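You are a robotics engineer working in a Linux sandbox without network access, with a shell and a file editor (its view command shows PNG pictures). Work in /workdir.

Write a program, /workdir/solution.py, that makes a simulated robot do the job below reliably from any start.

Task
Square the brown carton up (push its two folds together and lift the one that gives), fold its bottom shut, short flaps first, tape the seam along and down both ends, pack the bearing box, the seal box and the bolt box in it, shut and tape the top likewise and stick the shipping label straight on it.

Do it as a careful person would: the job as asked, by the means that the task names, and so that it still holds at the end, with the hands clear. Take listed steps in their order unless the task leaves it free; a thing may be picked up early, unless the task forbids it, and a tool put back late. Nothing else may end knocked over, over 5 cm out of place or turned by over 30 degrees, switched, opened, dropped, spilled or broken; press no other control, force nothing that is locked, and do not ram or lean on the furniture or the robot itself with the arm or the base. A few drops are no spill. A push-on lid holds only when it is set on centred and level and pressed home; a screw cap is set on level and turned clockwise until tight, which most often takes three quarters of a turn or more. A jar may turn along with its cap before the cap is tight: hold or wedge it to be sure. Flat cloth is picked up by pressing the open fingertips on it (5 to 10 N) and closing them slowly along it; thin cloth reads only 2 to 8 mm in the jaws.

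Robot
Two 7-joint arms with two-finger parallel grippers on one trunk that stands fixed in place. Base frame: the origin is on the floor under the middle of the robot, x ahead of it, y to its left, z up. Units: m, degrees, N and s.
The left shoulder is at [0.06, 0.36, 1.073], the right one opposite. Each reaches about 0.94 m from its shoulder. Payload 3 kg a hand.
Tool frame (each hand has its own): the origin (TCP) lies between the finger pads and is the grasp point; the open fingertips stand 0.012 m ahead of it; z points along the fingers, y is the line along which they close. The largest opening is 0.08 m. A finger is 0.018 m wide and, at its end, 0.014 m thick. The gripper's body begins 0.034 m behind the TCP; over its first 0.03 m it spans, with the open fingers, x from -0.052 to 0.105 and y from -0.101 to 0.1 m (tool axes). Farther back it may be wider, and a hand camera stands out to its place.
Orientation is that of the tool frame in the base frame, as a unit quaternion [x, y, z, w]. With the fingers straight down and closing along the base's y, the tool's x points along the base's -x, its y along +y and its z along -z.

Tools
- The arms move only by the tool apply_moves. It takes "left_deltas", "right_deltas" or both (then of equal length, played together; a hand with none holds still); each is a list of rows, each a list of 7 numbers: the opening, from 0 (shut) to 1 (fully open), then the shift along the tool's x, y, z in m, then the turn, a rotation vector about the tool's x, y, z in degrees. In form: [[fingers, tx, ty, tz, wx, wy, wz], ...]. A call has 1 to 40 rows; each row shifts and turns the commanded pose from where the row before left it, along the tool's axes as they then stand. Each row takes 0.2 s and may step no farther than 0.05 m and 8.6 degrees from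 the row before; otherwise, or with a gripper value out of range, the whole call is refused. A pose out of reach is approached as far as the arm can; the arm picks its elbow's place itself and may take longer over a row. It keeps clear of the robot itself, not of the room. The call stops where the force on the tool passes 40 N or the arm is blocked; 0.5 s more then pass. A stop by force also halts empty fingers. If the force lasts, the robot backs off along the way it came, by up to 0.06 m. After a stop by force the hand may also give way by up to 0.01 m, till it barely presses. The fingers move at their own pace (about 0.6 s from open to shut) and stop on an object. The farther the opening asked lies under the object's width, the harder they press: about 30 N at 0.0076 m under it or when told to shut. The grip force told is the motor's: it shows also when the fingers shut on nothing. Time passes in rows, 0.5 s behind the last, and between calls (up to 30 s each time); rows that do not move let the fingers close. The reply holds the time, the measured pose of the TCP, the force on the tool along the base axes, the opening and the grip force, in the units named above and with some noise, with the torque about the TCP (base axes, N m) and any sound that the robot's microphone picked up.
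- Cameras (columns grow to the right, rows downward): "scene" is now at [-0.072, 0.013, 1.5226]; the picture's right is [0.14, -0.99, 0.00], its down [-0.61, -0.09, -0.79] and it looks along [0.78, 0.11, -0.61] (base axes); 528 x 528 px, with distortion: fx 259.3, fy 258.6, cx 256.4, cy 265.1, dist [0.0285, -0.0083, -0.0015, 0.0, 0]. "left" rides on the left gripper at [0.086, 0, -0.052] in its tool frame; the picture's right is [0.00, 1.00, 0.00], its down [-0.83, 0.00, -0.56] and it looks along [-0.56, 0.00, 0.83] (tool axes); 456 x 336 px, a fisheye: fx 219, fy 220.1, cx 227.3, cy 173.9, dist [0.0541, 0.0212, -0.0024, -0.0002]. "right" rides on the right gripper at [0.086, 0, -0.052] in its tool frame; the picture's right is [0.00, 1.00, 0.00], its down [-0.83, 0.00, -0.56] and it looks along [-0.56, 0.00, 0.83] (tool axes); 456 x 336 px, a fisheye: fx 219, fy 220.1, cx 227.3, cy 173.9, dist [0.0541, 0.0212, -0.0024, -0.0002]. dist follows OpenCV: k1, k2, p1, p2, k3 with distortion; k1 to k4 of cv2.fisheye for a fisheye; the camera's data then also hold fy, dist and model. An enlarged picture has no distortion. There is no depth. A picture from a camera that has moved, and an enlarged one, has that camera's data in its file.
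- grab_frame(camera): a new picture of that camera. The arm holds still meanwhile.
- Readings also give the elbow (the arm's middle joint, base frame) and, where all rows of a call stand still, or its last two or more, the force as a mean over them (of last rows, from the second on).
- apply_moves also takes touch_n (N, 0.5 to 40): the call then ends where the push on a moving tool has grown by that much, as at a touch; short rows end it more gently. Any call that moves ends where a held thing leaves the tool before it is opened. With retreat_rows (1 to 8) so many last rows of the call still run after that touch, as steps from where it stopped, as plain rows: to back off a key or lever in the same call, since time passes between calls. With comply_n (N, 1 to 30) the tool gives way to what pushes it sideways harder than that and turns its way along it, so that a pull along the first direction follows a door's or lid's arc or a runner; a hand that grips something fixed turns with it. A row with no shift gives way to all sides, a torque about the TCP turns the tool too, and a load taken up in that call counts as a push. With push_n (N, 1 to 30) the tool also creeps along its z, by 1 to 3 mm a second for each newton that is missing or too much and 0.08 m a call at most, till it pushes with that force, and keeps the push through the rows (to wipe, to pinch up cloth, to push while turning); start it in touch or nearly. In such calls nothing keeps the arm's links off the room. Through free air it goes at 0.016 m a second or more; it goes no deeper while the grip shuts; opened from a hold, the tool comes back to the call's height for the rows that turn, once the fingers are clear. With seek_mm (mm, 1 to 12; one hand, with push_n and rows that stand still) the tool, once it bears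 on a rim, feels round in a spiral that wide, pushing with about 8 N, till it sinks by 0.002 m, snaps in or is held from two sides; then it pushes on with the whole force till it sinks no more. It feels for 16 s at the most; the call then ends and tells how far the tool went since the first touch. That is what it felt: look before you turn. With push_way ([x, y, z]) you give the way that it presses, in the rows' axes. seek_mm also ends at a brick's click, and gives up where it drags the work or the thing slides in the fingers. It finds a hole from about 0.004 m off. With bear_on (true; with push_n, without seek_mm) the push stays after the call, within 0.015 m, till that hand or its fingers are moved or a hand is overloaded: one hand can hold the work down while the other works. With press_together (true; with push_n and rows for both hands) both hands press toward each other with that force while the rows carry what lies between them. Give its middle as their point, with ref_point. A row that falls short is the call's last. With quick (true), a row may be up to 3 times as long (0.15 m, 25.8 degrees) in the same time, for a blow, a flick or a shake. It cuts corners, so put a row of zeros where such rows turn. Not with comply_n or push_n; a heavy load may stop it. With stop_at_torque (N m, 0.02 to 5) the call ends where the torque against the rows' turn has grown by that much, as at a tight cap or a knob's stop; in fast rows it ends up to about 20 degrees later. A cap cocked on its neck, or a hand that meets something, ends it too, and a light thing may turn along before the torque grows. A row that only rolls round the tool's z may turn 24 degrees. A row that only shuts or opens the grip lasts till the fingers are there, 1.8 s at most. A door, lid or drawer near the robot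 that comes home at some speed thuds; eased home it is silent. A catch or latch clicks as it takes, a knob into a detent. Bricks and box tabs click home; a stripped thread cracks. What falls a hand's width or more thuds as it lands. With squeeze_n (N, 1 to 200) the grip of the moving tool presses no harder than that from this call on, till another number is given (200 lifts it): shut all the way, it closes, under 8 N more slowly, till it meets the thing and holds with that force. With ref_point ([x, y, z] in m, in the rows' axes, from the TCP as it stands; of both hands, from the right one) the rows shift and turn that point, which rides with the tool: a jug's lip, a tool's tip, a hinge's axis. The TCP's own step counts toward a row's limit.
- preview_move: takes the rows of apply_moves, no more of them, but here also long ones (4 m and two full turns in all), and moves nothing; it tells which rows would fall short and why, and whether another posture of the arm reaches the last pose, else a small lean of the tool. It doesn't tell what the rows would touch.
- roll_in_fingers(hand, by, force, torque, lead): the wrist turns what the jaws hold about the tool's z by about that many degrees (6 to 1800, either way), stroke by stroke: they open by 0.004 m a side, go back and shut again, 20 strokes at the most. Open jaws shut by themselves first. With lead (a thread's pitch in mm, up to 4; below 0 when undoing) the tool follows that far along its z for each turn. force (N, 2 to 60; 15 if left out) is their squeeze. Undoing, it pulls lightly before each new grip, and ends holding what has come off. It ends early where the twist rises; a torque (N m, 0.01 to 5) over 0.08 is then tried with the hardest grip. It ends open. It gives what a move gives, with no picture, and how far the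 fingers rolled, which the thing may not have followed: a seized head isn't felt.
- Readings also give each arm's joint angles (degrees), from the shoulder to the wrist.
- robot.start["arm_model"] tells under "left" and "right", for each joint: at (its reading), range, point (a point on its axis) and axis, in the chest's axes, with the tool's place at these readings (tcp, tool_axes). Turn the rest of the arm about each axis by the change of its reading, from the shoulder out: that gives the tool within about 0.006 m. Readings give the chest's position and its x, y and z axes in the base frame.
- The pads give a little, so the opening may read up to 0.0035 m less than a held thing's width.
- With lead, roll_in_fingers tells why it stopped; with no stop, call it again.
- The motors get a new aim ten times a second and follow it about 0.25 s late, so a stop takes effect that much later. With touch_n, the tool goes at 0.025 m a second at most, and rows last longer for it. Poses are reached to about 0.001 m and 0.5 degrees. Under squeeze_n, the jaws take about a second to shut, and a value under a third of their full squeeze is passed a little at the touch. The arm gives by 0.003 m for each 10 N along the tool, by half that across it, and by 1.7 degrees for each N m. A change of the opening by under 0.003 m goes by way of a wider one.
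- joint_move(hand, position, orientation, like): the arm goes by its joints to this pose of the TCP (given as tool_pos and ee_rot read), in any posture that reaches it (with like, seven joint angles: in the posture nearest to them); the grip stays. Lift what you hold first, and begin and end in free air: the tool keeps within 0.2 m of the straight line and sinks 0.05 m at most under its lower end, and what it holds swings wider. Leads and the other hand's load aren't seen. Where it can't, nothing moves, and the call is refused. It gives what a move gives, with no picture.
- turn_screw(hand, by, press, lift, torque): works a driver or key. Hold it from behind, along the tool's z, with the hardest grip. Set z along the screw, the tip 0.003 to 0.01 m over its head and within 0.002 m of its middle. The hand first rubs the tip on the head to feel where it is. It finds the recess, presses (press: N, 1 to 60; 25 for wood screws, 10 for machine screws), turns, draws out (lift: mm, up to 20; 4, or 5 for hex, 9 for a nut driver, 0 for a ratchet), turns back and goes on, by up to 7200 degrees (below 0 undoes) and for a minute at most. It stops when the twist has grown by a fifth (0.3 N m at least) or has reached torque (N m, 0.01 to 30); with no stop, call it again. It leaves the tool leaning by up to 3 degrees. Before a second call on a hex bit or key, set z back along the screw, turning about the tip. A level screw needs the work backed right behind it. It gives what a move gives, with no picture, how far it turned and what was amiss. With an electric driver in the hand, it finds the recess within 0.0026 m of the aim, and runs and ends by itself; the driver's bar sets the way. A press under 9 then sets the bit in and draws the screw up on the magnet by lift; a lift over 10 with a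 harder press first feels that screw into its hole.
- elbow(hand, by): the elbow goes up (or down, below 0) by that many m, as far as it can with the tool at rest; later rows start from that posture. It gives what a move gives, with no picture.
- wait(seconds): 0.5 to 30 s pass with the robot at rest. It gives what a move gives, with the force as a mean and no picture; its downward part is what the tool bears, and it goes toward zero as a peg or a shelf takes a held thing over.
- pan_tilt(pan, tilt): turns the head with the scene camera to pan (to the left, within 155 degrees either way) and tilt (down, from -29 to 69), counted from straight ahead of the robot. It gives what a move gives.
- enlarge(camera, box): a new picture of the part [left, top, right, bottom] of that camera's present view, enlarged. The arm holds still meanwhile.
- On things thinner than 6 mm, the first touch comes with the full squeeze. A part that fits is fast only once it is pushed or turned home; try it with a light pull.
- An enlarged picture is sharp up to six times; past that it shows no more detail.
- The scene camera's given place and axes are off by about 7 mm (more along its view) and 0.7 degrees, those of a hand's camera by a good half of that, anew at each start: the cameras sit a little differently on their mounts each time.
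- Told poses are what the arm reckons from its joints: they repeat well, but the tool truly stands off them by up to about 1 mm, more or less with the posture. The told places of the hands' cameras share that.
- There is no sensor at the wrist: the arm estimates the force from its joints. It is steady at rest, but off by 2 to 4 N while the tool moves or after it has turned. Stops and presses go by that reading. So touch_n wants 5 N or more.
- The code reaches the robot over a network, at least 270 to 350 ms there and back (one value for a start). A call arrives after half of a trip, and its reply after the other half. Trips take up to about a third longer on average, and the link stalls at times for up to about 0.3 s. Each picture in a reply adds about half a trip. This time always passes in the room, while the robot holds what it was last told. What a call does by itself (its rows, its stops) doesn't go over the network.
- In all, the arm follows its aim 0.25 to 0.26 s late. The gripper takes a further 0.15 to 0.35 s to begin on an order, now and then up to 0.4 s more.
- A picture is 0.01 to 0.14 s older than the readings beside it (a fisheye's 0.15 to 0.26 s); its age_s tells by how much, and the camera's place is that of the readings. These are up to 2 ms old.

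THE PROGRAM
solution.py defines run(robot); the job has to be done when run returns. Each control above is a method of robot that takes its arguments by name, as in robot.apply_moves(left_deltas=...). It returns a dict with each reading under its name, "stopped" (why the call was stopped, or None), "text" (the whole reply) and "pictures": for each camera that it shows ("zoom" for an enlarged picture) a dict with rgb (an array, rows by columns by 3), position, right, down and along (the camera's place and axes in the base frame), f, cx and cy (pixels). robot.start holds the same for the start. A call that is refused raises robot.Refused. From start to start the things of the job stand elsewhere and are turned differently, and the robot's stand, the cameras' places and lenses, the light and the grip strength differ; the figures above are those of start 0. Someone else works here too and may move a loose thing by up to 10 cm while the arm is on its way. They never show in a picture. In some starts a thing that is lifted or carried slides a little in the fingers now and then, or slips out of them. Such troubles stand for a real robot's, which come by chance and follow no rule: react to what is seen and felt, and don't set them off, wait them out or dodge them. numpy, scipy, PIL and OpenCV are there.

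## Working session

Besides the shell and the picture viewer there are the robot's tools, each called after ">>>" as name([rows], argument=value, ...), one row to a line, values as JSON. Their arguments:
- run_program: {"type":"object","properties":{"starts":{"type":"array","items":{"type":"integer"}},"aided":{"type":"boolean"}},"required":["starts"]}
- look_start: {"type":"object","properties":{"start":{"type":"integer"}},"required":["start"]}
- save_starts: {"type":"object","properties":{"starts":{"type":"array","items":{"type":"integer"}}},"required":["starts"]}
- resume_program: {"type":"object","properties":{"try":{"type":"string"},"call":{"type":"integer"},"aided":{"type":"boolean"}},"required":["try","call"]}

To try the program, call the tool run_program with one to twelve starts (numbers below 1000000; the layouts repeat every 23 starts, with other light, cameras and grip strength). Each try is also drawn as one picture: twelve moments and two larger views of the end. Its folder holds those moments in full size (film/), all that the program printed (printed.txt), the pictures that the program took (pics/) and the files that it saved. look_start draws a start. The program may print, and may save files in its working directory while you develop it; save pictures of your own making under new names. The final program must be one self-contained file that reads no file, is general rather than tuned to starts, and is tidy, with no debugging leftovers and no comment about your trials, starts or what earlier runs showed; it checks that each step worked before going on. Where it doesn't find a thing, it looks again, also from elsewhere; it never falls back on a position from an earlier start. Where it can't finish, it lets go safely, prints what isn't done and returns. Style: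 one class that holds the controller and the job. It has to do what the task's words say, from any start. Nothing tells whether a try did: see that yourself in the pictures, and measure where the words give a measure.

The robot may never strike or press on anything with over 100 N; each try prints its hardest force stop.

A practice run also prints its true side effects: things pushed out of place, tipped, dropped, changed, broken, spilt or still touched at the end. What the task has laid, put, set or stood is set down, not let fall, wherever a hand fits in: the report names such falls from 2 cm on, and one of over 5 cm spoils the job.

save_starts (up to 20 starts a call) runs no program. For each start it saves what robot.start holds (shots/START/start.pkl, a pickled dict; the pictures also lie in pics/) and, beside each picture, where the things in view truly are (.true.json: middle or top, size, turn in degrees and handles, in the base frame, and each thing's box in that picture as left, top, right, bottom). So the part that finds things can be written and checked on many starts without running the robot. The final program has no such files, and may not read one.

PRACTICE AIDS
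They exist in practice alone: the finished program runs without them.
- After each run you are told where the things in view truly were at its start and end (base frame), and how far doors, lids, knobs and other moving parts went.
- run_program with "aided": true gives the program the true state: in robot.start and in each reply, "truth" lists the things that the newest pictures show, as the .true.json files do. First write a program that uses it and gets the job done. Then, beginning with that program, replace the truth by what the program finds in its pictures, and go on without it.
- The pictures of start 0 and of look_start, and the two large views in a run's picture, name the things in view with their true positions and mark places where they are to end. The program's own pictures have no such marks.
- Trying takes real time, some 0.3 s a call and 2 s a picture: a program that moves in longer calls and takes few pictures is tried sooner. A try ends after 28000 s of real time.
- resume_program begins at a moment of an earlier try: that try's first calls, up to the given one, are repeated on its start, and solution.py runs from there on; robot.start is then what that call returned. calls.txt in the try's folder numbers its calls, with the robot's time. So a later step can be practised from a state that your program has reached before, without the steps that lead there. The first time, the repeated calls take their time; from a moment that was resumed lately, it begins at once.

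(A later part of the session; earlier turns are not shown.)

>>> run_program(starts=[92,93,94,95,96,97,98,99,100,101,102,103])

```text
start 92: the program ran to its end; ended at 1197 s after 539 calls; force stops 0; side effects: none; picture: runs/070_start92/film.png
truly, at the start (base frame, m): brown carton middle [0.674, 0.072, 0.742], turned -89.0 degrees; bearing box middle [0.608, 0.34, 0.752], turned -78.0 degrees; brown carton inside top [0.63, 0.071, 0.818], turned -89.0 degrees; seal box middle [0.603, 0.251, 0.75], turned -85.0 degrees; bolt box middle [0.924, 0.163, 0.757], turned -101.0 degrees; shipping label middle [0.768, 0.316, 0.815], turned -56.0 degrees; brown carton back bottom flap middle [0.589, -0.08, 0.751], turned to 0.0 degrees (shut 90.0, open 0.0); brown carton back wall middle [0.678, -0.078, 0.751], turned to 178.0 degrees (shut 90.0, open 0.0); brown carton back top flap middle [0.766, -0.076, 0.751], turned to 0.0 degrees (shut 90.0, open 0.0); brown carton front bottom flap middle [0.585, 0.07, 0.742], turned to 0.0 degrees (shut 90.0, open 0.0); brown carton left bottom flap middle [0.589, 0.1, 0.748], turned to 0.0 degrees (shut 90.0, open 0.0); brown carton left wall middle [0.674, 0.102, 0.748], turned to 2.0 degrees (shut 90.0, open 0.0); brown carton front top flap middle [0.763, 0.074, 0.742], turned to 0.0 degrees (shut 90.0, open 0.0); brown carton left top flap middle [0.758, 0.104, 0.748], turned to 0.0 degrees (shut 90.0, open 0.0); blue tape gun middle [0.858, -0.371, 0.769], turned 1.0 degrees; label feeder middle [0.79, 0.33, 0.777], turned -56.0 degrees
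truly, at the end (base frame, m): brown carton middle [0.625, -0.131, 0.793], turned 149.0 degrees; shipping label middle [0.677, -0.033, 0.845], turned -121.0 degrees; brown carton left top flap middle [0.72, -0.1, 0.839], turned to 89.7 degrees (shut 90.0, open 0.0); brown carton front top flap middle [0.644, -0.099, 0.843], turned to 90.0 degrees (shut 90.0, open 0.0); brown carton right top flap middle [0.603, -0.027, 0.839], turned to 89.7 degrees (shut 90.0, open 0.0); brown carton back top flap middle [0.678, -0.029, 0.843], turned to 90.0 degrees (shut 90.0, open 0.0); brown carton left wall middle [0.753, -0.118, 0.792], turned to 87.5 degrees (shut 90.0, open 0.0); brown carton right wall middle [0.57, -0.009, 0.792], turned to 87.5 degrees (shut 90.0, open 0.0); brown carton back wall middle [0.698, 0.004, 0.792], turned to 92.5 degrees (shut 90.0, open 0.0); blue tape gun middle [0.859, -0.372, 0.769], turned 2.0 degrees
truly, parts that move: brown carton back bottom flap turns from 90 (shut) to 0 (open) degrees: 0 at the start, 0 to 90.3 on the way, 89.9 at the end; brown carton back wall turns from 90 (shut) to 0 (open) degrees: 178 at the start, 45 to 178 on the way, 92.5 at the end; brown carton back top flap turns from 90 (shut) to 0 (open) degrees: 0 at the start, -77.1 to 90.3 on the way, 90 at the end; brown carton front bottom flap turns from 90 (shut) to 0 (open) degrees: 0 at the start, 0 to 90.4 on the way, 89.9 at the end; brown carton left bottom flap turns from 90 (shut) to 0 (open) degrees: 0 at the start, 0 to 109.7 on the way, 89.7 at the end; brown carton left wall turns from 90 (shut) to 0 (open) degrees: 2 at the start, 2 to 135 on the way, 87.5 at the end; brown carton front top flap turns from 90 (shut) to 0 (open) degrees: 0 at the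 start, -78.2 to 90.4 on the way, 90 at the end; brown carton left top flap turns from 90 (shut) to 0 (open) degrees: 0 at the start, -75.1 to 107.1 on the way, 89.7 at the end
The carton is packed, taped and labelled.

start 93: the program ran to its end; ended at 1205 s after 523 calls; force stops 0; side effects: none; picture: runs/070_start93/film.png
truly, at the start (base frame, m): brown carton middle [0.667, 0.077, 0.742], turned -89.0 degrees; bearing box middle [0.609, 0.339, 0.752], turned -65.0 degrees; brown carton inside top [0.622, 0.076, 0.818], turned -89.0 degrees; seal box middle [0.66, 0.25, 0.75], turned -120.0 degrees; bolt box middle [0.894, 0.223, 0.757], turned -91.0 degrees; shipping label middle [0.788, 0.394, 0.815], turned -128.0 degrees; brown carton back bottom flap middle [0.581, -0.075, 0.751], turned to 0.0 degrees (shut 90.0, open 0.0); brown carton back wall middle [0.67, -0.073, 0.751], turned to 178.0 degrees (shut 90.0, open 0.0); brown carton front bottom flap middle [0.578, 0.075, 0.742], turned to 0.0 degrees (shut 90.0, open 0.0); brown carton left bottom flap middle [0.582, 0.105, 0.748], turned to 0.0 degrees (shut 90.0, open 0.0); brown carton left wall middle [0.666, 0.107, 0.748], turned to 2.0 degrees (shut 90.0, open 0.0); brown carton back top flap middle [0.758, -0.072, 0.751], turned to 0.0 degrees (shut 90.0, open 0.0); brown carton front top flap middle [0.756, 0.078, 0.742], turned to 0.0 degrees (shut 90.0, open 0.0); brown carton left top flap middle [0.751, 0.108, 0.748], turned to 0.0 degrees (shut 90.0, open 0.0); label feeder middle [0.808, 0.378, 0.777], turned -128.0 degrees; blue tape gun middle [0.802, -0.325, 0.769], turned 36.0 degrees
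truly, at the end (base frame, m): brown carton middle [0.625, -0.131, 0.792], turned 150.0 degrees; shipping label middle [0.677, -0.033, 0.845], turned -120.0 degrees; brown carton left top flap middle [0.72, -0.1, 0.839], turned to 89.7 degrees (shut 90.0, open 0.0); brown carton front top flap middle [0.645, -0.098, 0.843], turned to 90.0 degrees (shut 90.0, open 0.0); brown carton right top flap middle [0.603, -0.028, 0.839], turned to 89.7 degrees (shut 90.0, open 0.0); brown carton back top flap middle [0.678, -0.029, 0.843], turned to 90.0 degrees (shut 90.0, open 0.0); brown carton left wall middle [0.754, -0.118, 0.792], turned to 87.6 degrees (shut 90.0, open 0.0); brown carton right wall middle [0.569, -0.01, 0.792], turned to 87.6 degrees (shut 90.0, open 0.0); brown carton back wall middle [0.698, 0.004, 0.792], turned to 92.4 degrees (shut 90.0, open 0.0); blue tape gun middle [0.801, -0.321, 0.769], turned 36.0 degrees
truly, parts that move: brown carton back bottom flap turns from 90 (shut) to 0 (open) degrees: 0 at the start, 0 to 90.3 on the way, 90 at the end; brown carton back wall turns from 90 (shut) to 0 (open) degrees: 178 at the start, 45 to 178 on the way, 92.4 at the end; brown carton front bottom flap turns from 90 (shut) to 0 (open) degrees: 0 at the start, 0 to 90.4 on the way, 90 at the end; brown carton left bottom flap turns from 90 (shut) to 0 (open) degrees: 0 at the start, 0 to 109.9 on the way, 89.7 at the end; brown carton left wall turns from 90 (shut) to 0 (open) degrees: 2 at the start, 2 to 135 on the way, 87.6 at the end; brown carton back top flap turns from 90 (shut) to 0 (open) degrees: 0 at the start, -78.1 to 90.3 on the way, 90 at the end; brown carton front top flap turns from 90 (shut) to 0 (open) degrees: 0 at the start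, -78.2 to 90.4 on the way, 90 at the end; brown carton left top flap turns from 90 (shut) to 0 (open) degrees: 0 at the start, -75 to 107.6 on the way, 89.7 at the end
The carton is packed, taped and labelled.

start 94: the program ran to its end; ended at 1191 s after 523 calls; force stops 0; side effects: none; picture: runs/070_start94/film.png
truly, at the start (base frame, m): bearing box middle [0.654, 0.355, 0.752], turned -101.0 degrees; brown carton inside top [0.698, 0.035, 0.818], turned -102.0 degrees; seal box middle [0.601, 0.225, 0.75], turned -121.0 degrees; bolt box middle [0.922, 0.173, 0.757], turned -86.0 degrees; shipping label middle [0.788, 0.367, 0.815], turned -62.0 degrees; brown carton back wall middle [0.712, -0.121, 0.751], turned to 178.0 degrees (shut 90.0, open 0.0); brown carton back bottom flap middle [0.625, -0.103, 0.751], turned to 0.0 degrees (shut 90.0, open 0.0); brown carton back top flap middle [0.799, -0.139, 0.751], turned to 0.0 degrees (shut 90.0, open 0.0); brown carton front bottom flap middle [0.655, 0.044, 0.742], turned to 0.0 degrees (shut 90.0, open 0.0); brown carton left wall middle [0.748, 0.055, 0.748], turned to 2.0 degrees (shut 90.0, open 0.0); brown carton left bottom flap middle [0.665, 0.072, 0.748], turned to 0.0 degrees (shut 90.0, open 0.0); brown carton front top flap middle [0.829, 0.008, 0.742], turned to 0.0 degrees (shut 90.0, open 0.0); blue tape gun middle [0.837, -0.391, 0.769], turned 3.0 degrees; brown carton left top flap middle [0.831, 0.038, 0.748], turned to 0.0 degrees (shut 90.0, open 0.0); label feeder middle [0.811, 0.379, 0.777], turned -62.0 degrees
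truly, at the end (base frame, m): brown carton middle [0.625, -0.132, 0.793], turned 150.0 degrees; shipping label middle [0.678, -0.035, 0.845], turned -120.0 degrees; brown carton left top flap middle [0.719, -0.1, 0.839], turned to 89.7 degrees (shut 90.0, open 0.0); brown carton front top flap middle [0.644, -0.099, 0.843], turned to 90.0 degrees (shut 90.0, open 0.0); brown carton right top flap middle [0.603, -0.028, 0.839], turned to 89.7 degrees (shut 90.0, open 0.0); brown carton back top flap middle [0.678, -0.029, 0.843], turned to 90.0 degrees (shut 90.0, open 0.0); brown carton left wall middle [0.753, -0.118, 0.792], turned to 87.5 degrees (shut 90.0, open 0.0); brown carton right wall middle [0.569, -0.01, 0.792], turned to 87.5 degrees (shut 90.0, open 0.0); brown carton back wall middle [0.697, 0.004, 0.792], turned to 92.5 degrees (shut 90.0, open 0.0); blue tape gun middle [0.837, -0.389, 0.769], turned 4.0 degrees
truly, parts that move: brown carton back wall turns from 90 (shut) to 0 (open) degrees: 178 at the start, 45 to 178 on the way, 92.5 at the end; brown carton back bottom flap turns from 90 (shut) to 0 (open) degrees: 0 at the start, -0.2 to 90.3 on the way, 89.9 at the end; brown carton back top flap turns from 90 (shut) to 0 (open) degrees: 0 at the start, -77 to 90.3 on the way, 90 at the end; brown carton front bottom flap turns from 90 (shut) to 0 (open) degrees: 0 at the start, -0.3 to 90.4 on the way, 89.9 at the end; brown carton left wall turns from 90 (shut) to 0 (open) degrees: 2 at the start, 2 to 135 on the way, 87.5 at the end; brown carton left bottom flap turns from 90 (shut) to 0 (open) degrees: 0 at the start, 0 to 106.7 on the way, 89.7 at the end; brown carton front top flap turns from 90 (shut) to 0 (open) degrees: 0 at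 the start, -77.4 to 90.3 on the way, 90 at the end; brown carton left top flap turns from 90 (shut) to 0 (open) degrees: 0 at the start, -74.9 to 107.1 on the way, 89.7 at the end
The carton is packed, taped and labelled.

start 95: the program ran to its end; ended at 1248 s after 566 calls; force stops 0; side effects: none; picture: runs/070_start95/film.png
truly, at the start (base frame, m): bearing box middle [0.669, 0.358, 0.752], turned -86.0 degrees; brown carton inside top [0.631, 0.051, 0.818], turned -98.0 degrees; seal box middle [0.623, 0.212, 0.75], turned -89.0 degrees; bolt box middle [0.901, 0.151, 0.757], turned -84.0 degrees; shipping label middle [0.76, 0.255, 0.815], turned -98.0 degrees; brown carton back bottom flap middle [0.568, -0.091, 0.751], turned to 0.0 degrees (shut 90.0, open 0.0); brown carton back wall middle [0.656, -0.103, 0.751], turned to 178.0 degrees (shut 90.0, open 0.0); brown carton front bottom flap middle [0.587, 0.057, 0.742], turned to 0.0 degrees (shut 90.0, open 0.0); brown carton back top flap middle [0.744, -0.115, 0.751], turned to 0.0 degrees (shut 90.0, open 0.0); brown carton left bottom flap middle [0.595, 0.086, 0.748], turned to 0.0 degrees (shut 90.0, open 0.0); brown carton left wall middle [0.679, 0.075, 0.748], turned to 2.0 degrees (shut 90.0, open 0.0); brown carton front top flap middle [0.764, 0.034, 0.742], turned to 0.0 degrees (shut 90.0, open 0.0); brown carton left top flap middle [0.764, 0.064, 0.748], turned to 0.0 degrees (shut 90.0, open 0.0); blue tape gun middle [0.781, -0.34, 0.769], turned 10.0 degrees
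truly, at the end (base frame, m): brown carton middle [0.625, -0.132, 0.792], turned 150.0 degrees; shipping label middle [0.676, -0.034, 0.845], turned -121.0 degrees; brown carton left top flap middle [0.719, -0.099, 0.839], turned to 89.7 degrees (shut 90.0, open 0.0); brown carton front top flap middle [0.644, -0.099, 0.843], turned to 89.9 degrees (shut 90.0, open 0.0); brown carton right top flap middle [0.602, -0.028, 0.839], turned to 89.7 degrees (shut 90.0, open 0.0); brown carton back top flap middle [0.677, -0.029, 0.843], turned to 89.9 degrees (shut 90.0, open 0.0); brown carton left wall middle [0.753, -0.117, 0.792], turned to 87.6 degrees (shut 90.0, open 0.0); brown carton right wall middle [0.568, -0.01, 0.792], turned to 87.6 degrees (shut 90.0, open 0.0); brown carton back wall middle [0.696, 0.004, 0.792], turned to 92.4 degrees (shut 90.0, open 0.0); blue tape gun middle [0.777, -0.337, 0.769], turned 10.0 degrees; label feeder middle [0.786, 0.251, 0.777], turned -98.0 degrees
truly, parts that move: brown carton back bottom flap turns from 90 (shut) to 0 (open) degrees: 0 at the start, -0.2 to 90.3 on the way, 90 at the end; brown carton back wall turns from 90 (shut) to 0 (open) degrees: 178 at the start, 45 to 178 on the way, 92.4 at the end; brown carton front bottom flap turns from 90 (shut) to 0 (open) degrees: 0 at the start, -0.2 to 90.4 on the way, 90 at the end; brown carton back top flap turns from 90 (shut) to 0 (open) degrees: 0 at the start, -78.9 to 90.2 on the way, 89.9 at the end; brown carton left bottom flap turns from 90 (shut) to 0 (open) degrees: 0 at the start, 0 to 109.3 on the way, 89.7 at the end; brown carton left wall turns from 90 (shut) to 0 (open) degrees: 2 at the start, 2 to 135 on the way, 87.6 at the end; brown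 carton front top flap turns from 90 (shut) to 0 (open) degrees: 0 at the start, -78.9 to 90.4 on the way, 89.9 at the end; brown carton left top flap turns from 90 (shut) to 0 (open) degrees: 0 at the start, -76 to 107.6 on the way, 89.7 at the end
Setback in packing the bolt box: the carton has moved
The carton is packed, taped and labelled.

start 96: the program ran to its end; ended at 1159 s after 525 calls; force stops 0; side effects: none; picture: runs/070_start96/film.png
truly, at the start (base frame, m): brown carton middle [0.643, 0.066, 0.742], turned -90.0 degrees; bearing box middle [0.713, 0.386, 0.752], turned -73.0 degrees; brown carton inside top [0.599, 0.065, 0.818], turned -90.0 degrees; seal box middle [0.637, 0.227, 0.75], turned -79.0 degrees; bolt box middle [0.897, 0.248, 0.757], turned -80.0 degrees; shipping label middle [0.749, 0.268, 0.815], turned -100.0 degrees; brown carton back bottom flap middle [0.555, -0.085, 0.751], turned to 0.0 degrees (shut 90.0, open 0.0); brown carton front bottom flap middle [0.555, 0.065, 0.742], turned to 0.0 degrees (shut 90.0, open 0.0); brown carton back wall middle [0.644, -0.084, 0.751], turned to 178.0 degrees (shut 90.0, open 0.0); brown carton left bottom flap middle [0.558, 0.095, 0.748], turned to 0.0 degrees (shut 90.0, open 0.0); brown carton left wall middle [0.643, 0.096, 0.748], turned to 2.0 degrees (shut 90.0, open 0.0); brown carton back top flap middle [0.733, -0.084, 0.751], turned to 0.0 degrees (shut 90.0, open 0.0); label feeder middle [0.775, 0.263, 0.777], turned -100.0 degrees; brown carton front top flap middle [0.732, 0.066, 0.742], turned to 0.0 degrees (shut 90.0, open 0.0); brown carton left top flap middle [0.728, 0.096, 0.748], turned to 0.0 degrees (shut 90.0, open 0.0)
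truly, at the end (base frame, m): brown carton middle [0.624, -0.131, 0.793], turned 150.0 degrees; shipping label middle [0.676, -0.033, 0.845], turned -120.0 degrees; brown carton left top flap middle [0.719, -0.099, 0.839], turned to 89.7 degrees (shut 90.0, open 0.0); brown carton front top flap middle [0.644, -0.098, 0.843], turned to 90.0 degrees (shut 90.0, open 0.0); brown carton right top flap middle [0.602, -0.027, 0.839], turned to 89.7 degrees (shut 90.0, open 0.0); brown carton back top flap middle [0.677, -0.028, 0.843], turned to 90.0 degrees (shut 90.0, open 0.0); brown carton right wall middle [0.568, -0.009, 0.792], turned to 87.5 degrees (shut 90.0, open 0.0); brown carton left wall middle [0.753, -0.117, 0.792], turned to 87.5 degrees (shut 90.0, open 0.0); brown carton back wall middle [0.696, 0.005, 0.792], turned to 92.5 degrees (shut 90.0, open 0.0); blue tape gun middle [0.753, -0.342, 0.769], turned 4.0 degrees; label feeder middle [0.775, 0.263, 0.777], turned -100.0 degrees; leaflet middle [1.047, -0.111, 0.873], turned -88.0 degrees
truly, parts that move: brown carton back bottom flap turns from 90 (shut) to 0 (open) degrees: 0 at the start, -0.1 to 90.3 on the way, 89.9 at the end; brown carton front bottom flap turns from 90 (shut) to 0 (open) degrees: 0 at the start, 0 to 90.4 on the way, 89.9 at the end; brown carton back wall turns from 90 (shut) to 0 (open) degrees: 178 at the start, 45 to 178 on the way, 92.5 at the end; brown carton left bottom flap turns from 90 (shut) to 0 (open) degrees: 0 at the start, 0 to 107.5 on the way, 89.7 at the end; brown carton left wall turns from 90 (shut) to 0 (open) degrees: 2 at the start, 2 to 135 on the way, 87.5 at the end; brown carton back top flap turns from 90 (shut) to 0 (open) degrees: 0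 at the start, -78.1 to 90.3 on the way, 90 at the end; brown carton front top flap turns from 90 (shut) to 0 (open) degrees: 0 at the start, -78.7 to 90.4 on the way, 90 at the end; brown carton left top flap turns from 90 (shut) to 0 (open) degrees: 0 at the start, -75.7 to 107.8 on the way, 89.7 at the end
The carton is packed, taped and labelled.

start 97: the program ran to its end; ended at 1231 s after 544 calls; force stops 0; side effects: none; picture: runs/070_start97/film.png
truly, at the start (base frame, m): brown carton middle [0.667, 0.054, 0.742], turned -71.0 degrees; bearing box middle [0.779, 0.391, 0.752], turned -92.0 degrees; brown carton inside top [0.625, 0.04, 0.818], turned -71.0 degrees; seal box middle [0.748, 0.278, 0.75], turned -64.0 degrees; bolt box middle [0.908, 0.168, 0.757], turned -105.0 degrees; shipping label middle [0.917, 0.313, 0.815], turned -101.0 degrees; brown carton back bottom flap middle [0.631, -0.116, 0.751], turned to 0.0 degrees (shut 90.0, open 0.0); brown carton back wall middle [0.715, -0.088, 0.751], turned to 178.0 degrees (shut 90.0, open 0.0); brown carton back top flap middle [0.799, -0.059, 0.751], turned to 0.0 degrees (shut 90.0, open 0.0); brown carton front bottom flap middle [0.583, 0.026, 0.742], turned to 0.0 degrees (shut 90.0, open 0.0); brown carton left bottom flap middle [0.577, 0.055, 0.748], turned to 0.0 degrees (shut 90.0, open 0.0); brown carton left wall middle [0.657, 0.083, 0.748], turned to 2.0 degrees (shut 90.0, open 0.0); blue tape gun middle [0.795, -0.343, 0.769], turned 6.0 degrees; brown carton front top flap middle [0.751, 0.083, 0.742], turned to 0.0 degrees (shut 90.0, open 0.0); brown carton left top flap middle [0.738, 0.11, 0.748], turned to 0.0 degrees (shut 90.0, open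 0.0); leaflet middle [1.056, -0.002, 0.873], turned -89.0 degrees
truly, at the end (base frame, m): brown carton middle [0.625, -0.131, 0.793], turned 150.0 degrees; shipping label middle [0.677, -0.031, 0.845], turned -120.0 degrees; brown carton left top flap middle [0.719, -0.099, 0.839], turned to 89.7 degrees (shut 90.0, open 0.0); brown carton front top flap middle [0.644, -0.098, 0.843], turned to 89.9 degrees (shut 90.0, open 0.0); brown carton right top flap middle [0.602, -0.027, 0.839], turned to 89.7 degrees (shut 90.0, open 0.0); brown carton back top flap middle [0.678, -0.028, 0.843], turned to 89.9 degrees (shut 90.0, open 0.0); brown carton left wall middle [0.753, -0.117, 0.792], turned to 87.5 degrees (shut 90.0, open 0.0); brown carton right wall middle [0.569, -0.009, 0.792], turned to 87.5 degrees (shut 90.0, open 0.0); brown carton back wall middle [0.697, 0.005, 0.792], turned to 92.5 degrees (shut 90.0, open 0.0); blue tape gun middle [0.795, -0.342, 0.769], turned 7.0 degrees
truly, parts that move: brown carton back bottom flap turns from 90 (shut) to 0 (open) degrees: 0 at the start, 0 to 90.3 on the way, 89.9 at the end; brown carton back wall turns from 90 (shut) to 0 (open) degrees: 178 at the start, 45 to 178 on the way, 92.5 at the end; brown carton back top flap turns from 90 (shut) to 0 (open) degrees: 0 at the start, -77.6 to 90.1 on the way, 89.9 at the end; brown carton front bottom flap turns from 90 (shut) to 0 (open) degrees: 0 at the start, 0 to 90.4 on the way, 89.9 at the end; brown carton left bottom flap turns from 90 (shut) to 0 (open) degrees: 0 at the start, 0 to 107.9 on the way, 89.7 at the end; brown carton left wall turns from 90 (shut) to 0 (open) degrees: 2 at the start, 2 to 135 on the way, 87.5 at the end; brown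 carton front top flap turns from 90 (shut) to 0 (open) degrees: 0 at the start, -78.7 to 90.4 on the way, 89.9 at the end; brown carton left top flap turns from 90 (shut) to 0 (open) degrees: 0 at the start, -75.8 to 106.7 on the way, 89.7 at the end
The carton is packed, taped and labelled.

start 98: the program ran to its end; ended at 1220 s after 539 calls; force stops 0; side effects: none; picture: runs/070_start98/film.png
truly, at the start (base frame, m): brown carton middle [0.667, 0.03, 0.742], turned -77.0 degrees; bearing box middle [0.671, 0.323, 0.752], turned -65.0 degrees; brown carton inside top [0.624, 0.02, 0.818], turned -77.0 degrees; seal box middle [0.788, 0.245, 0.75], turned -123.0 degrees; bolt box middle [0.917, 0.191, 0.757], turned -104.0 degrees; shipping label middle [0.787, 0.389, 0.815], turned -85.0 degrees; brown carton back bottom flap middle [0.615, -0.136, 0.751], turned to 0.0 degrees (shut 90.0, open 0.0); brown carton back wall middle [0.702, -0.116, 0.751], turned to 178.0 degrees (shut 90.0, open 0.0); brown carton front bottom flap middle [0.581, 0.009, 0.742], turned to 0.0 degrees (shut 90.0, open 0.0); brown carton left bottom flap middle [0.578, 0.04, 0.748], turned to 0.0 degrees (shut 90.0, open 0.0); brown carton left wall middle [0.66, 0.059, 0.748], turned to 2.0 degrees (shut 90.0, open 0.0); brown carton back top flap middle [0.788, -0.095, 0.751], turned to 0.0 degrees (shut 90.0, open 0.0); brown carton front top flap middle [0.754, 0.051, 0.742], turned to 0.0 degrees (shut 90.0, open 0.0); brown carton left top flap middle [0.743, 0.079, 0.748], turned to 0.0 degrees (shut 90.0, open 0.0); label feeder middle [0.813, 0.391, 0.777], turned -85.0 degrees
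truly, at the end (base frame, m): brown carton middle [0.623, -0.129, 0.793], turned 150.0 degrees; shipping label middle [0.675, -0.031, 0.845], turned -120.0 degrees; brown carton left top flap middle [0.718, -0.097, 0.839], turned to 89.7 degrees (shut 90.0, open 0.0); brown carton right top flap middle [0.6, -0.026, 0.839], turned to 89.7 degrees (shut 90.0, open 0.0); brown carton front top flap middle [0.642, -0.096, 0.843], turned to 90.0 degrees (shut 90.0, open 0.0); brown carton back top flap middle [0.676, -0.026, 0.843], turned to 90.0 degrees (shut 90.0, open 0.0); brown carton right wall middle [0.566, -0.008, 0.792], turned to 87.5 degrees (shut 90.0, open 0.0); brown carton left wall middle [0.751, -0.115, 0.792], turned to 87.5 degrees (shut 90.0, open 0.0); brown carton back wall middle [0.695, 0.007, 0.792], turned to 92.5 degrees (shut 90.0, open 0.0); blue tape gun middle [0.799, -0.372, 0.769], turned 25.0 degrees
truly, parts that move: brown carton back bottom flap turns from 90 (shut) to 0 (open) degrees: 0 at the start, -0.1 to 90.3 on the way, 89.9 at the end; brown carton back wall turns from 90 (shut) to 0 (open) degrees: 178 at the start, 45 to 178 on the way, 92.5 at the end; brown carton front bottom flap turns from 90 (shut) to 0 (open) degrees: 0 at the start, -0.1 to 90.4 on the way, 89.9 at the end; brown carton left bottom flap turns from 90 (shut) to 0 (open) degrees: 0 at the start, 0 to 110 on the way, 89.7 at the end; brown carton left wall turns from 90 (shut) to 0 (open) degrees: 2 at the start, 2 to 135 on the way, 87.5 at the end; brown carton back top flap turns from 90 (shut) to 0 (open) degrees: 0 at the start, -77.6 to 90.3 on the way, 90 at the end; brown carton front top flap turns from 90 (shut) to 0 (open) degrees: 0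 at the start, -78.1 to 90.4 on the way, 90 at the end; brown carton left top flap turns from 90 (shut) to 0 (open) degrees: 0 at the start, -74.9 to 107 on the way, 89.7 at the end
The carton is packed, taped and labelled.

start 99: the program ran to its end; ended at 1160 s after 533 calls; force stops 0; side effects: none; picture: runs/070_start99/film.png
truly, at the start (base frame, m): bearing box middle [0.659, 0.329, 0.752], turned -95.0 degrees; brown carton inside top [0.68, 0.029, 0.818], turned -94.0 degrees; seal box middle [0.658, 0.219, 0.75], turned -99.0 degrees; bolt box middle [0.922, 0.164, 0.757], turned -95.0 degrees; shipping label middle [0.751, 0.272, 0.815], turned -81.0 degrees; brown carton back bottom flap middle [0.624, -0.117, 0.751], turned to 0.0 degrees (shut 90.0, open 0.0); brown carton back wall middle [0.713, -0.124, 0.751], turned to 178.0 degrees (shut 90.0, open 0.0); brown carton front bottom flap middle [0.636, 0.032, 0.742], turned to 0.0 degrees (shut 90.0, open 0.0); brown carton back top flap middle [0.802, -0.131, 0.751], turned to 0.0 degrees (shut 90.0, open 0.0); brown carton left bottom flap middle [0.642, 0.062, 0.748], turned to 0.0 degrees (shut 90.0, open 0.0); brown carton left wall middle [0.727, 0.055, 0.748], turned to 2.0 degrees (shut 90.0, open 0.0); label feeder middle [0.777, 0.276, 0.777], turned -81.0 degrees; blue tape gun middle [0.81, -0.353, 0.769], turned 2.0 degrees
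truly, at the end (base frame, m): brown carton middle [0.623, -0.131, 0.792], turned 150.0 degrees; shipping label middle [0.677, -0.034, 0.845], turned -121.0 degrees; brown carton left top flap middle [0.718, -0.099, 0.839], turned to 89.7 degrees (shut 90.0, open 0.0); brown carton right top flap middle [0.601, -0.027, 0.839], turned to 89.7 degrees (shut 90.0, open 0.0); brown carton front top flap middle [0.642, -0.098, 0.843], turned to 90.0 degrees (shut 90.0, open 0.0); brown carton back top flap middle [0.677, -0.028, 0.843], turned to 90.0 degrees (shut 90.0, open 0.0); brown carton left wall middle [0.752, -0.117, 0.792], turned to 87.6 degrees (shut 90.0, open 0.0); brown carton right wall middle [0.567, -0.009, 0.792], turned to 87.6 degrees (shut 90.0, open 0.0); brown carton back wall middle [0.696, 0.005, 0.792], turned to 92.4 degrees (shut 90.0, open 0.0); blue tape gun middle [0.808, -0.353, 0.769], turned 3.0 degrees; label feeder middle [0.777, 0.276, 0.777], turned -81.0 degrees
truly, parts that move: brown carton back bottom flap turns from 90 (shut) to 0 (open) degrees: 0 at the start, 0 to 90.3 on the way, 90 at the end; brown carton back wall turns from 90 (shut) to 0 (open) degrees: 178 at the start, 45 to 178 on the way, 92.4 at the end; brown carton front bottom flap turns from 90 (shut) to 0 (open) degrees: 0 at the start, 0 to 90.4 on the way, 90 at the end; brown carton back top flap turns from 90 (shut) to 0 (open) degrees: 0 at the start, -78.5 to 90.3 on the way, 90 at the end; brown carton left bottom flap turns from 90 (shut) to 0 (open) degrees: 0 at the start, 0 to 110.3 on the way, 89.7 at the end; brown carton left wall turns from 90 (shut) to 0 (open) degrees: 2 at the start, 2 to 135 on the way, 87.6 at the end; brown carton right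 bottom flap turns from 90 (shut) to 0 (open) degrees: -0 at the start, -0 to 107.5 on the way, 89.7 at the end; brown carton left top flap turns from 90 (shut) to 0 (open) degrees: 0 at the start, -74.9 to 107.2 on the way, 89.7 at the end
The carton is packed, taped and labelled.

start 100: the program ran to its end; ended at 1232 s after 538 calls; force stops 0; side effects: none; picture: runs/070_start100/film.png
truly, at the start (base frame, m): bearing box middle [0.65, 0.34, 0.752], turned -93.0 degrees; brown carton inside top [0.685, 0.06, 0.818], turned -90.0 degrees; seal box middle [0.66, 0.24, 0.75], turned -86.0 degrees; bolt box middle [0.91, 0.175, 0.757], turned -93.0 degrees; shipping label middle [0.815, 0.335, 0.815], turned -90.0 degrees; brown carton back bottom flap middle [0.641, -0.09, 0.751], turned to 0.0 degrees (shut 90.0, open 0.0); brown carton front bottom flap middle [0.641, 0.06, 0.742], turned to 0.0 degrees (shut 90.0, open 0.0); brown carton left bottom flap middle [0.645, 0.09, 0.748], turned to 0.0 degrees (shut 90.0, open 0.0)
truly, at the end (base frame, m): brown carton middle [0.623, -0.131, 0.793], turned 150.0 degrees; shipping label middle [0.676, -0.032, 0.845], turned -120.0 degrees; brown carton left top flap middle [0.717, -0.099, 0.839], turned to 89.7 degrees (shut 90.0, open 0.0); brown carton front top flap middle [0.642, -0.098, 0.843], turned to 90.0 degrees (shut 90.0, open 0.0); brown carton right top flap middle [0.6, -0.027, 0.839], turned to 89.7 degrees (shut 90.0, open 0.0); brown carton back top flap middle [0.676, -0.028, 0.843], turned to 90.0 degrees (shut 90.0, open 0.0); brown carton left wall middle [0.751, -0.117, 0.792], turned to 87.6 degrees (shut 90.0, open 0.0); brown carton right wall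 middle [0.566, -0.009, 0.792], turned to 87.6 degrees (shut 90.0, open 0.0); brown carton back wall middle [0.695, 0.005, 0.792], turned to 92.4 degrees (shut 90.0, open 0.0); blue tape gun middle [0.754, -0.356, 0.769], turned 11.0 degrees
truly, parts that move: brown carton back bottom flap turns from 90 (shut) to 0 (open) degrees: 0 at the start, -0.1 to 90.3 on the way, 89.9 at the end; brown carton front bottom flap turns from 90 (shut) to 0 (open) degrees: 0 at the start, -0.1 to 90.4 on the way, 89.9 at the end; brown carton left bottom flap turns from 90 (shut) to 0 (open) degrees: 0 at the start, 0 to 109.4 on the way, 89.7 at the end; brown carton back wall turns from 90 (shut) to 0 (open) degrees: 178 at the start, 45 to 178 on the way, 92.4 at the end; brown carton back top flap turns from 90 (shut) to 0 (open) degrees: 0 at the start, -77.5 to 90.3 on the way, 90 at the end; brown carton right bottom flap turns from 90 (shut) to 0 (open) degrees: -0 at the start, -0 to 107.4 on the way, 89.7 at the end; brown carton left wall turns from 90 (shut) to 0 (open) degrees: 2 at the start, 2 to 135 on the way, 87.6 at the end; brown carton left top flap turns from 90 (shut) to 0 (open) degrees: 0 at the start, -74.1 to 107.3 on the way, 89.7 at the end
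The carton is packed, taped and labelled.

start 101: the program ran to its end; ended at 1334 s after 590 calls; force stops 0; side effects: none; picture: runs/070_start101/film.png
truly, at the start (base frame, m): bearing box middle [0.65, 0.34, 0.752], turned -93.0 degrees; brown carton inside top [0.685, 0.06, 0.818], turned -90.0 degrees; seal box middle [0.66, 0.24, 0.75], turned -86.0 degrees; bolt box middle [0.91, 0.175, 0.757], turned -93.0 degrees; shipping label middle [0.815, 0.335, 0.815], turned -90.0 degrees; brown carton back bottom flap middle [0.641, -0.09, 0.751], turned to 0.0 degrees (shut 90.0, open 0.0); brown carton left bottom flap middle [0.645, 0.09, 0.748], turned to 0.0 degrees (shut 90.0, open 0.0); brown carton back wall middle [0.73, -0.09, 0.751], turned to 178.0 degrees (shut 90.0, open 0.0); brown carton front bottom flap middle [0.641, 0.06, 0.742], turned to 0.0 degrees (shut 90.0, open 0.0); brown carton left wall middle [0.73, 0.09, 0.748], turned to 2.0 degrees (shut 90.0, open 0.0); brown carton back top flap middle [0.819, -0.09, 0.751], turned to 0.0 degrees (shut 90.0, open 0.0); label feeder middle [0.841, 0.335, 0.777], turned -90.0 degrees
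truly, at the end (base frame, m): brown carton middle [0.623, -0.13, 0.793], turned 150.0 degrees; shipping label middle [0.673, -0.032, 0.845], turned -120.0 degrees; brown carton left top flap middle [0.718, -0.098, 0.839], turned to 89.7 degrees (shut 90.0, open 0.0); brown carton right top flap middle [0.601, -0.026, 0.839], turned to 89.7 degrees (shut 90.0, open 0.0); brown carton front top flap middle [0.643, -0.097, 0.843], turned to 90.0 degrees (shut 90.0, open 0.0); brown carton back top flap middle [0.676, -0.027, 0.843], turned to 90.0 degrees (shut 90.0, open 0.0); brown carton right wall middle [0.567, -0.008, 0.792], turned to 87.6 degrees (shut 90.0, open 0.0); brown carton left wall middle [0.752, -0.116, 0.792], turned to 87.6 degrees (shut 90.0, open 0.0); brown carton back wall middle [0.696, 0.006, 0.792], turned to 92.4 degrees (shut 90.0, open 0.0); blue tape gun middle [0.804, -0.348, 0.769], turned 11.0 degrees
truly, parts that move: brown carton back bottom flap turns from 90 (shut) to 0 (open) degrees: 0 at the start, 0 to 90.3 on the way, 89.9 at the end; brown carton left bottom flap turns from 90 (shut) to 0 (open) degrees: 0 at the start, 0 to 112.3 on the way, 89.7 at the end; brown carton back wall turns from 90 (shut) to 0 (open) degrees: 178 at the start, 45 to 178 on the way, 92.4 at the end; brown carton front bottom flap turns from 90 (shut) to 0 (open) degrees: 0 at the start, 0 to 90.4 on the way, 89.9 at the end; brown carton left wall turns from 90 (shut) to 0 (open) degrees: 2 at the start, 2 to 135 on the way, 87.6 at the end; brown carton back top flap turns from 90 (shut) to 0 (open) degrees: 0 at the start, -78.8 to 90.3 on the way, 90 at the end; brown carton right bottom flap turns from 90 (shut) to 0 (open) degrees: -0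 at the start, -0 to 108.6 on the way, 89.7 at the end; brown carton left top flap turns from 90 (shut) to 0 (open) degrees: 0 at the start, -74.9 to 107.2 on the way, 89.7 at the end
Setback in taking the tape gun: the tape gun does not sit in the hand
Setback in packing the bolt box: stopped in row 8 (left hand): the held thing left the tool; the commanded pose is now the measured one
Setback in packing the bolt box: stopped in row 10 (left hand): the held thing left the tool; the commanded pose is now the measured one
The carton is packed, taped and labelled.

start 102: the program ran to its end; ended at 1199 s after 540 calls; force stops 0; side effects: none; picture: runs/070_start102/film.png
truly, at the start (base frame, m): brown carton middle [0.73, 0.06, 0.742], turned -90.0 degrees; bearing box middle [0.65, 0.34, 0.752], turned -93.0 degrees; brown carton inside top [0.685, 0.06, 0.818], turned -90.0 degrees; seal box middle [0.66, 0.24, 0.75], turned -86.0 degrees; bolt box middle [0.91, 0.175, 0.757], turned -93.0 degrees; shipping label middle [0.815, 0.335, 0.815], turned -90.0 degrees; brown carton back bottom flap middle [0.641, -0.09, 0.751], turned to 0.0 degrees (shut 90.0, open 0.0); brown carton back wall middle [0.73, -0.09, 0.751], turned to 178.0 degrees (shut 90.0, open 0.0); blue tape gun middle [0.754, -0.356, 0.769], turned 10.0 degrees; brown carton back top flap middle [0.819, -0.09, 0.751], turned to 0.0 degrees (shut 90.0, open 0.0); brown carton front bottom flap middle [0.641, 0.06, 0.742], turned to 0.0 degrees (shut 90.0, open 0.0); brown carton left bottom flap middle [0.645, 0.09, 0.748], turned to 0.0 degrees (shut 90.0, open 0.0); brown carton left wall middle [0.73, 0.09, 0.748], turned to 2.0 degrees (shut 90.0, open 0.0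); brown carton front top flap middle [0.819, 0.06, 0.742], turned to 0.0 degrees (shut 90.0, open 0.0); brown carton left top flap middle [0.815, 0.09, 0.748], turned to 0.0 degrees (shut 90.0, open 0.0); label feeder middle [0.841, 0.335, 0.777], turned -90.0 degrees
truly, at the end (base frame, m): brown carton middle [0.621, -0.13, 0.793], turned 150.0 degrees; shipping label middle [0.673, -0.031, 0.845], turned -119.0 degrees; brown carton left top flap middle [0.716, -0.098, 0.839], turned to 89.7 degrees (shut 90.0, open 0.0); brown carton right top flap middle [0.599, -0.026, 0.839], turned to 89.7 degrees (shut 90.0, open 0.0); brown carton front top flap middle [0.641, -0.097, 0.843], turned to 90.0 degrees (shut 90.0, open 0.0); brown carton back top flap middle [0.674, -0.027, 0.843], turned to 90.0 degrees (shut 90.0, open 0.0); brown carton right wall middle [0.565, -0.008, 0.792], turned to 87.5 degrees (shut 90.0, open 0.0); brown carton left wall middle [0.75, -0.116, 0.792], turned to 87.5 degrees (shut 90.0, open 0.0); brown carton back wall middle [0.694, 0.006, 0.792], turned to 92.5 degrees (shut 90.0, open 0.0); blue tape gun middle [0.754, -0.353, 0.769], turned 12.0 degrees
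truly, parts that move: brown carton back bottom flap turns from 90 (shut) to 0 (open) degrees: 0 at the start, -0.2 to 90.3 on the way, 89.9 at the end; brown carton back wall turns from 90 (shut) to 0 (open) degrees: 178 at the start, 45 to 178 on the way, 92.5 at the end; brown carton back top flap turns from 90 (shut) to 0 (open) degrees: 0 at the start, -78.1 to 90.3 on the way, 90 at the end; brown carton front bottom flap turns from 90 (shut) to 0 (open) degrees: 0 at the start, -0.1 to 90.4 on the way, 89.9 at the end; brown carton left bottom flap turns from 90 (shut) to 0 (open) degrees: 0 at the start, 0 to 110.6 on the way, 89.7 at the end; brown carton left wall turns from 90 (shut) to 0 (open) degrees: 2 at the start, 2 to 135 on the way, 87.5 at the end; brown carton front top flap turns from 90 (shut) to 0 (open) degrees: 0 at the start, -78.2 to 90.4 on the way, 90 at the end; brown carton left top flap turns from 90 (shut) to 0 (open) degrees: 0 at the start, -75.1 to 107.3 on the way, 89.7 at the end
Setback in sticking the label on: joint_move was refused: it found no way there; nothing moved
The carton is packed, taped and labelled.

start 103: the program ran to its end; ended at 1177 s after 537 calls; force stops 0; side effects: none; picture: runs/070_start103/film.png
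truly, at the start (base frame, m): brown carton middle [0.73, 0.06, 0.742], turned -90.0 degrees; bearing box middle [0.65, 0.34, 0.752], turned -93.0 degrees; brown carton inside top [0.685, 0.06, 0.818], turned -90.0 degrees; seal box middle [0.66, 0.24, 0.75], turned -86.0 degrees; bolt box middle [0.91, 0.175, 0.757], turned -93.0 degrees; shipping label middle [0.815, 0.335, 0.815], turned -90.0 degrees; brown carton back bottom flap middle [0.641, -0.09, 0.751], turned to 0.0 degrees (shut 90.0, open 0.0); brown carton back wall middle [0.73, -0.09, 0.751], turned to 178.0 degrees (shut 90.0, open 0.0); brown carton front bottom flap middle [0.641, 0.06, 0.742], turned to 0.0 degrees (shut 90.0, open 0.0); brown carton back top flap middle [0.819, -0.09, 0.751], turned to 0.0 degrees (shut 90.0, open 0.0); brown carton left bottom flap middle [0.645, 0.09, 0.748], turned to 0.0 degrees (shut 90.0, open 0.0); brown carton left wall middle [0.73, 0.09, 0.748], turned to 2.0 degrees (shut 90.0, open 0.0); blue tape gun middle [0.754, -0.356, 0.769], turned 10.0 degrees; brown carton front top flap middle [0.819, 0.06, 0.742], turned to 0.0 degrees (shut 90.0, open 0.0); brown carton left top flap middle [0.815, 0.09, 0.748], turned to 0.0 degrees (shut 90.0, open 0.0); label feeder middle [0.841, 0.335, 0.777], turned -90.0 degrees
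truly, at the end (base frame, m): brown carton middle [0.623, -0.13, 0.792], turned 149.0 degrees; shipping label middle [0.675, -0.033, 0.845], turned -120.0 degrees; brown carton left top flap middle [0.717, -0.099, 0.839], turned to 89.7 degrees (shut 90.0, open 0.0); brown carton right top flap middle [0.601, -0.026, 0.839], turned to 89.7 degrees (shut 90.0, open 0.0); brown carton front top flap middle [0.642, -0.097, 0.843], turned to 90.0 degrees (shut 90.0, open 0.0); brown carton back top flap middle [0.676, -0.027, 0.843], turned to 90.0 degrees (shut 90.0, open 0.0); brown carton left wall middle [0.751, -0.116, 0.792], turned to 87.5 degrees (shut 90.0, open 0.0); brown carton right wall middle [0.567, -0.008, 0.792], turned to 87.5 degrees (shut 90.0, open 0.0); brown carton back wall middle [0.695, 0.005, 0.792], turned to 92.5 degrees (shut 90.0, open 0.0); blue tape gun middle [0.754, -0.354, 0.769], turned 12.0 degrees
truly, parts that move: brown carton back bottom flap turns from 90 (shut) to 0 (open) degrees: 0 at the start, 0 to 90.3 on the way, 89.9 at the end; brown carton back wall turns from 90 (shut) to 0 (open) degrees: 178 at the start, 45 to 178 on the way, 92.5 at the end; brown carton front bottom flap turns from 90 (shut) to 0 (open) degrees: 0 at the start, 0 to 90.4 on the way, 89.9 at the end; brown carton back top flap turns from 90 (shut) to 0 (open) degrees: 0 at the start, -77.7 to 90.3 on the way, 90 at the end; brown carton left bottom flap turns from 90 (shut) to 0 (open) degrees: 0 at the start, 0 to 111.1 on the way, 89.7 at the end; brown carton left wall turns from 90 (shut) to 0 (open) degrees: 2 at the start, 2 to 135 on the way, 87.5 at the end; brown carton front top flap turns from 90 (shut) to 0 (open) degrees: 0 at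 the start, -78.2 to 90.4 on the way, 90 at the end; brown carton left top flap turns from 90 (shut) to 0 (open) degrees: 0 at the start, -75.4 to 107.8 on the way, 89.7 at the end
The carton is packed, taped and labelled.
```

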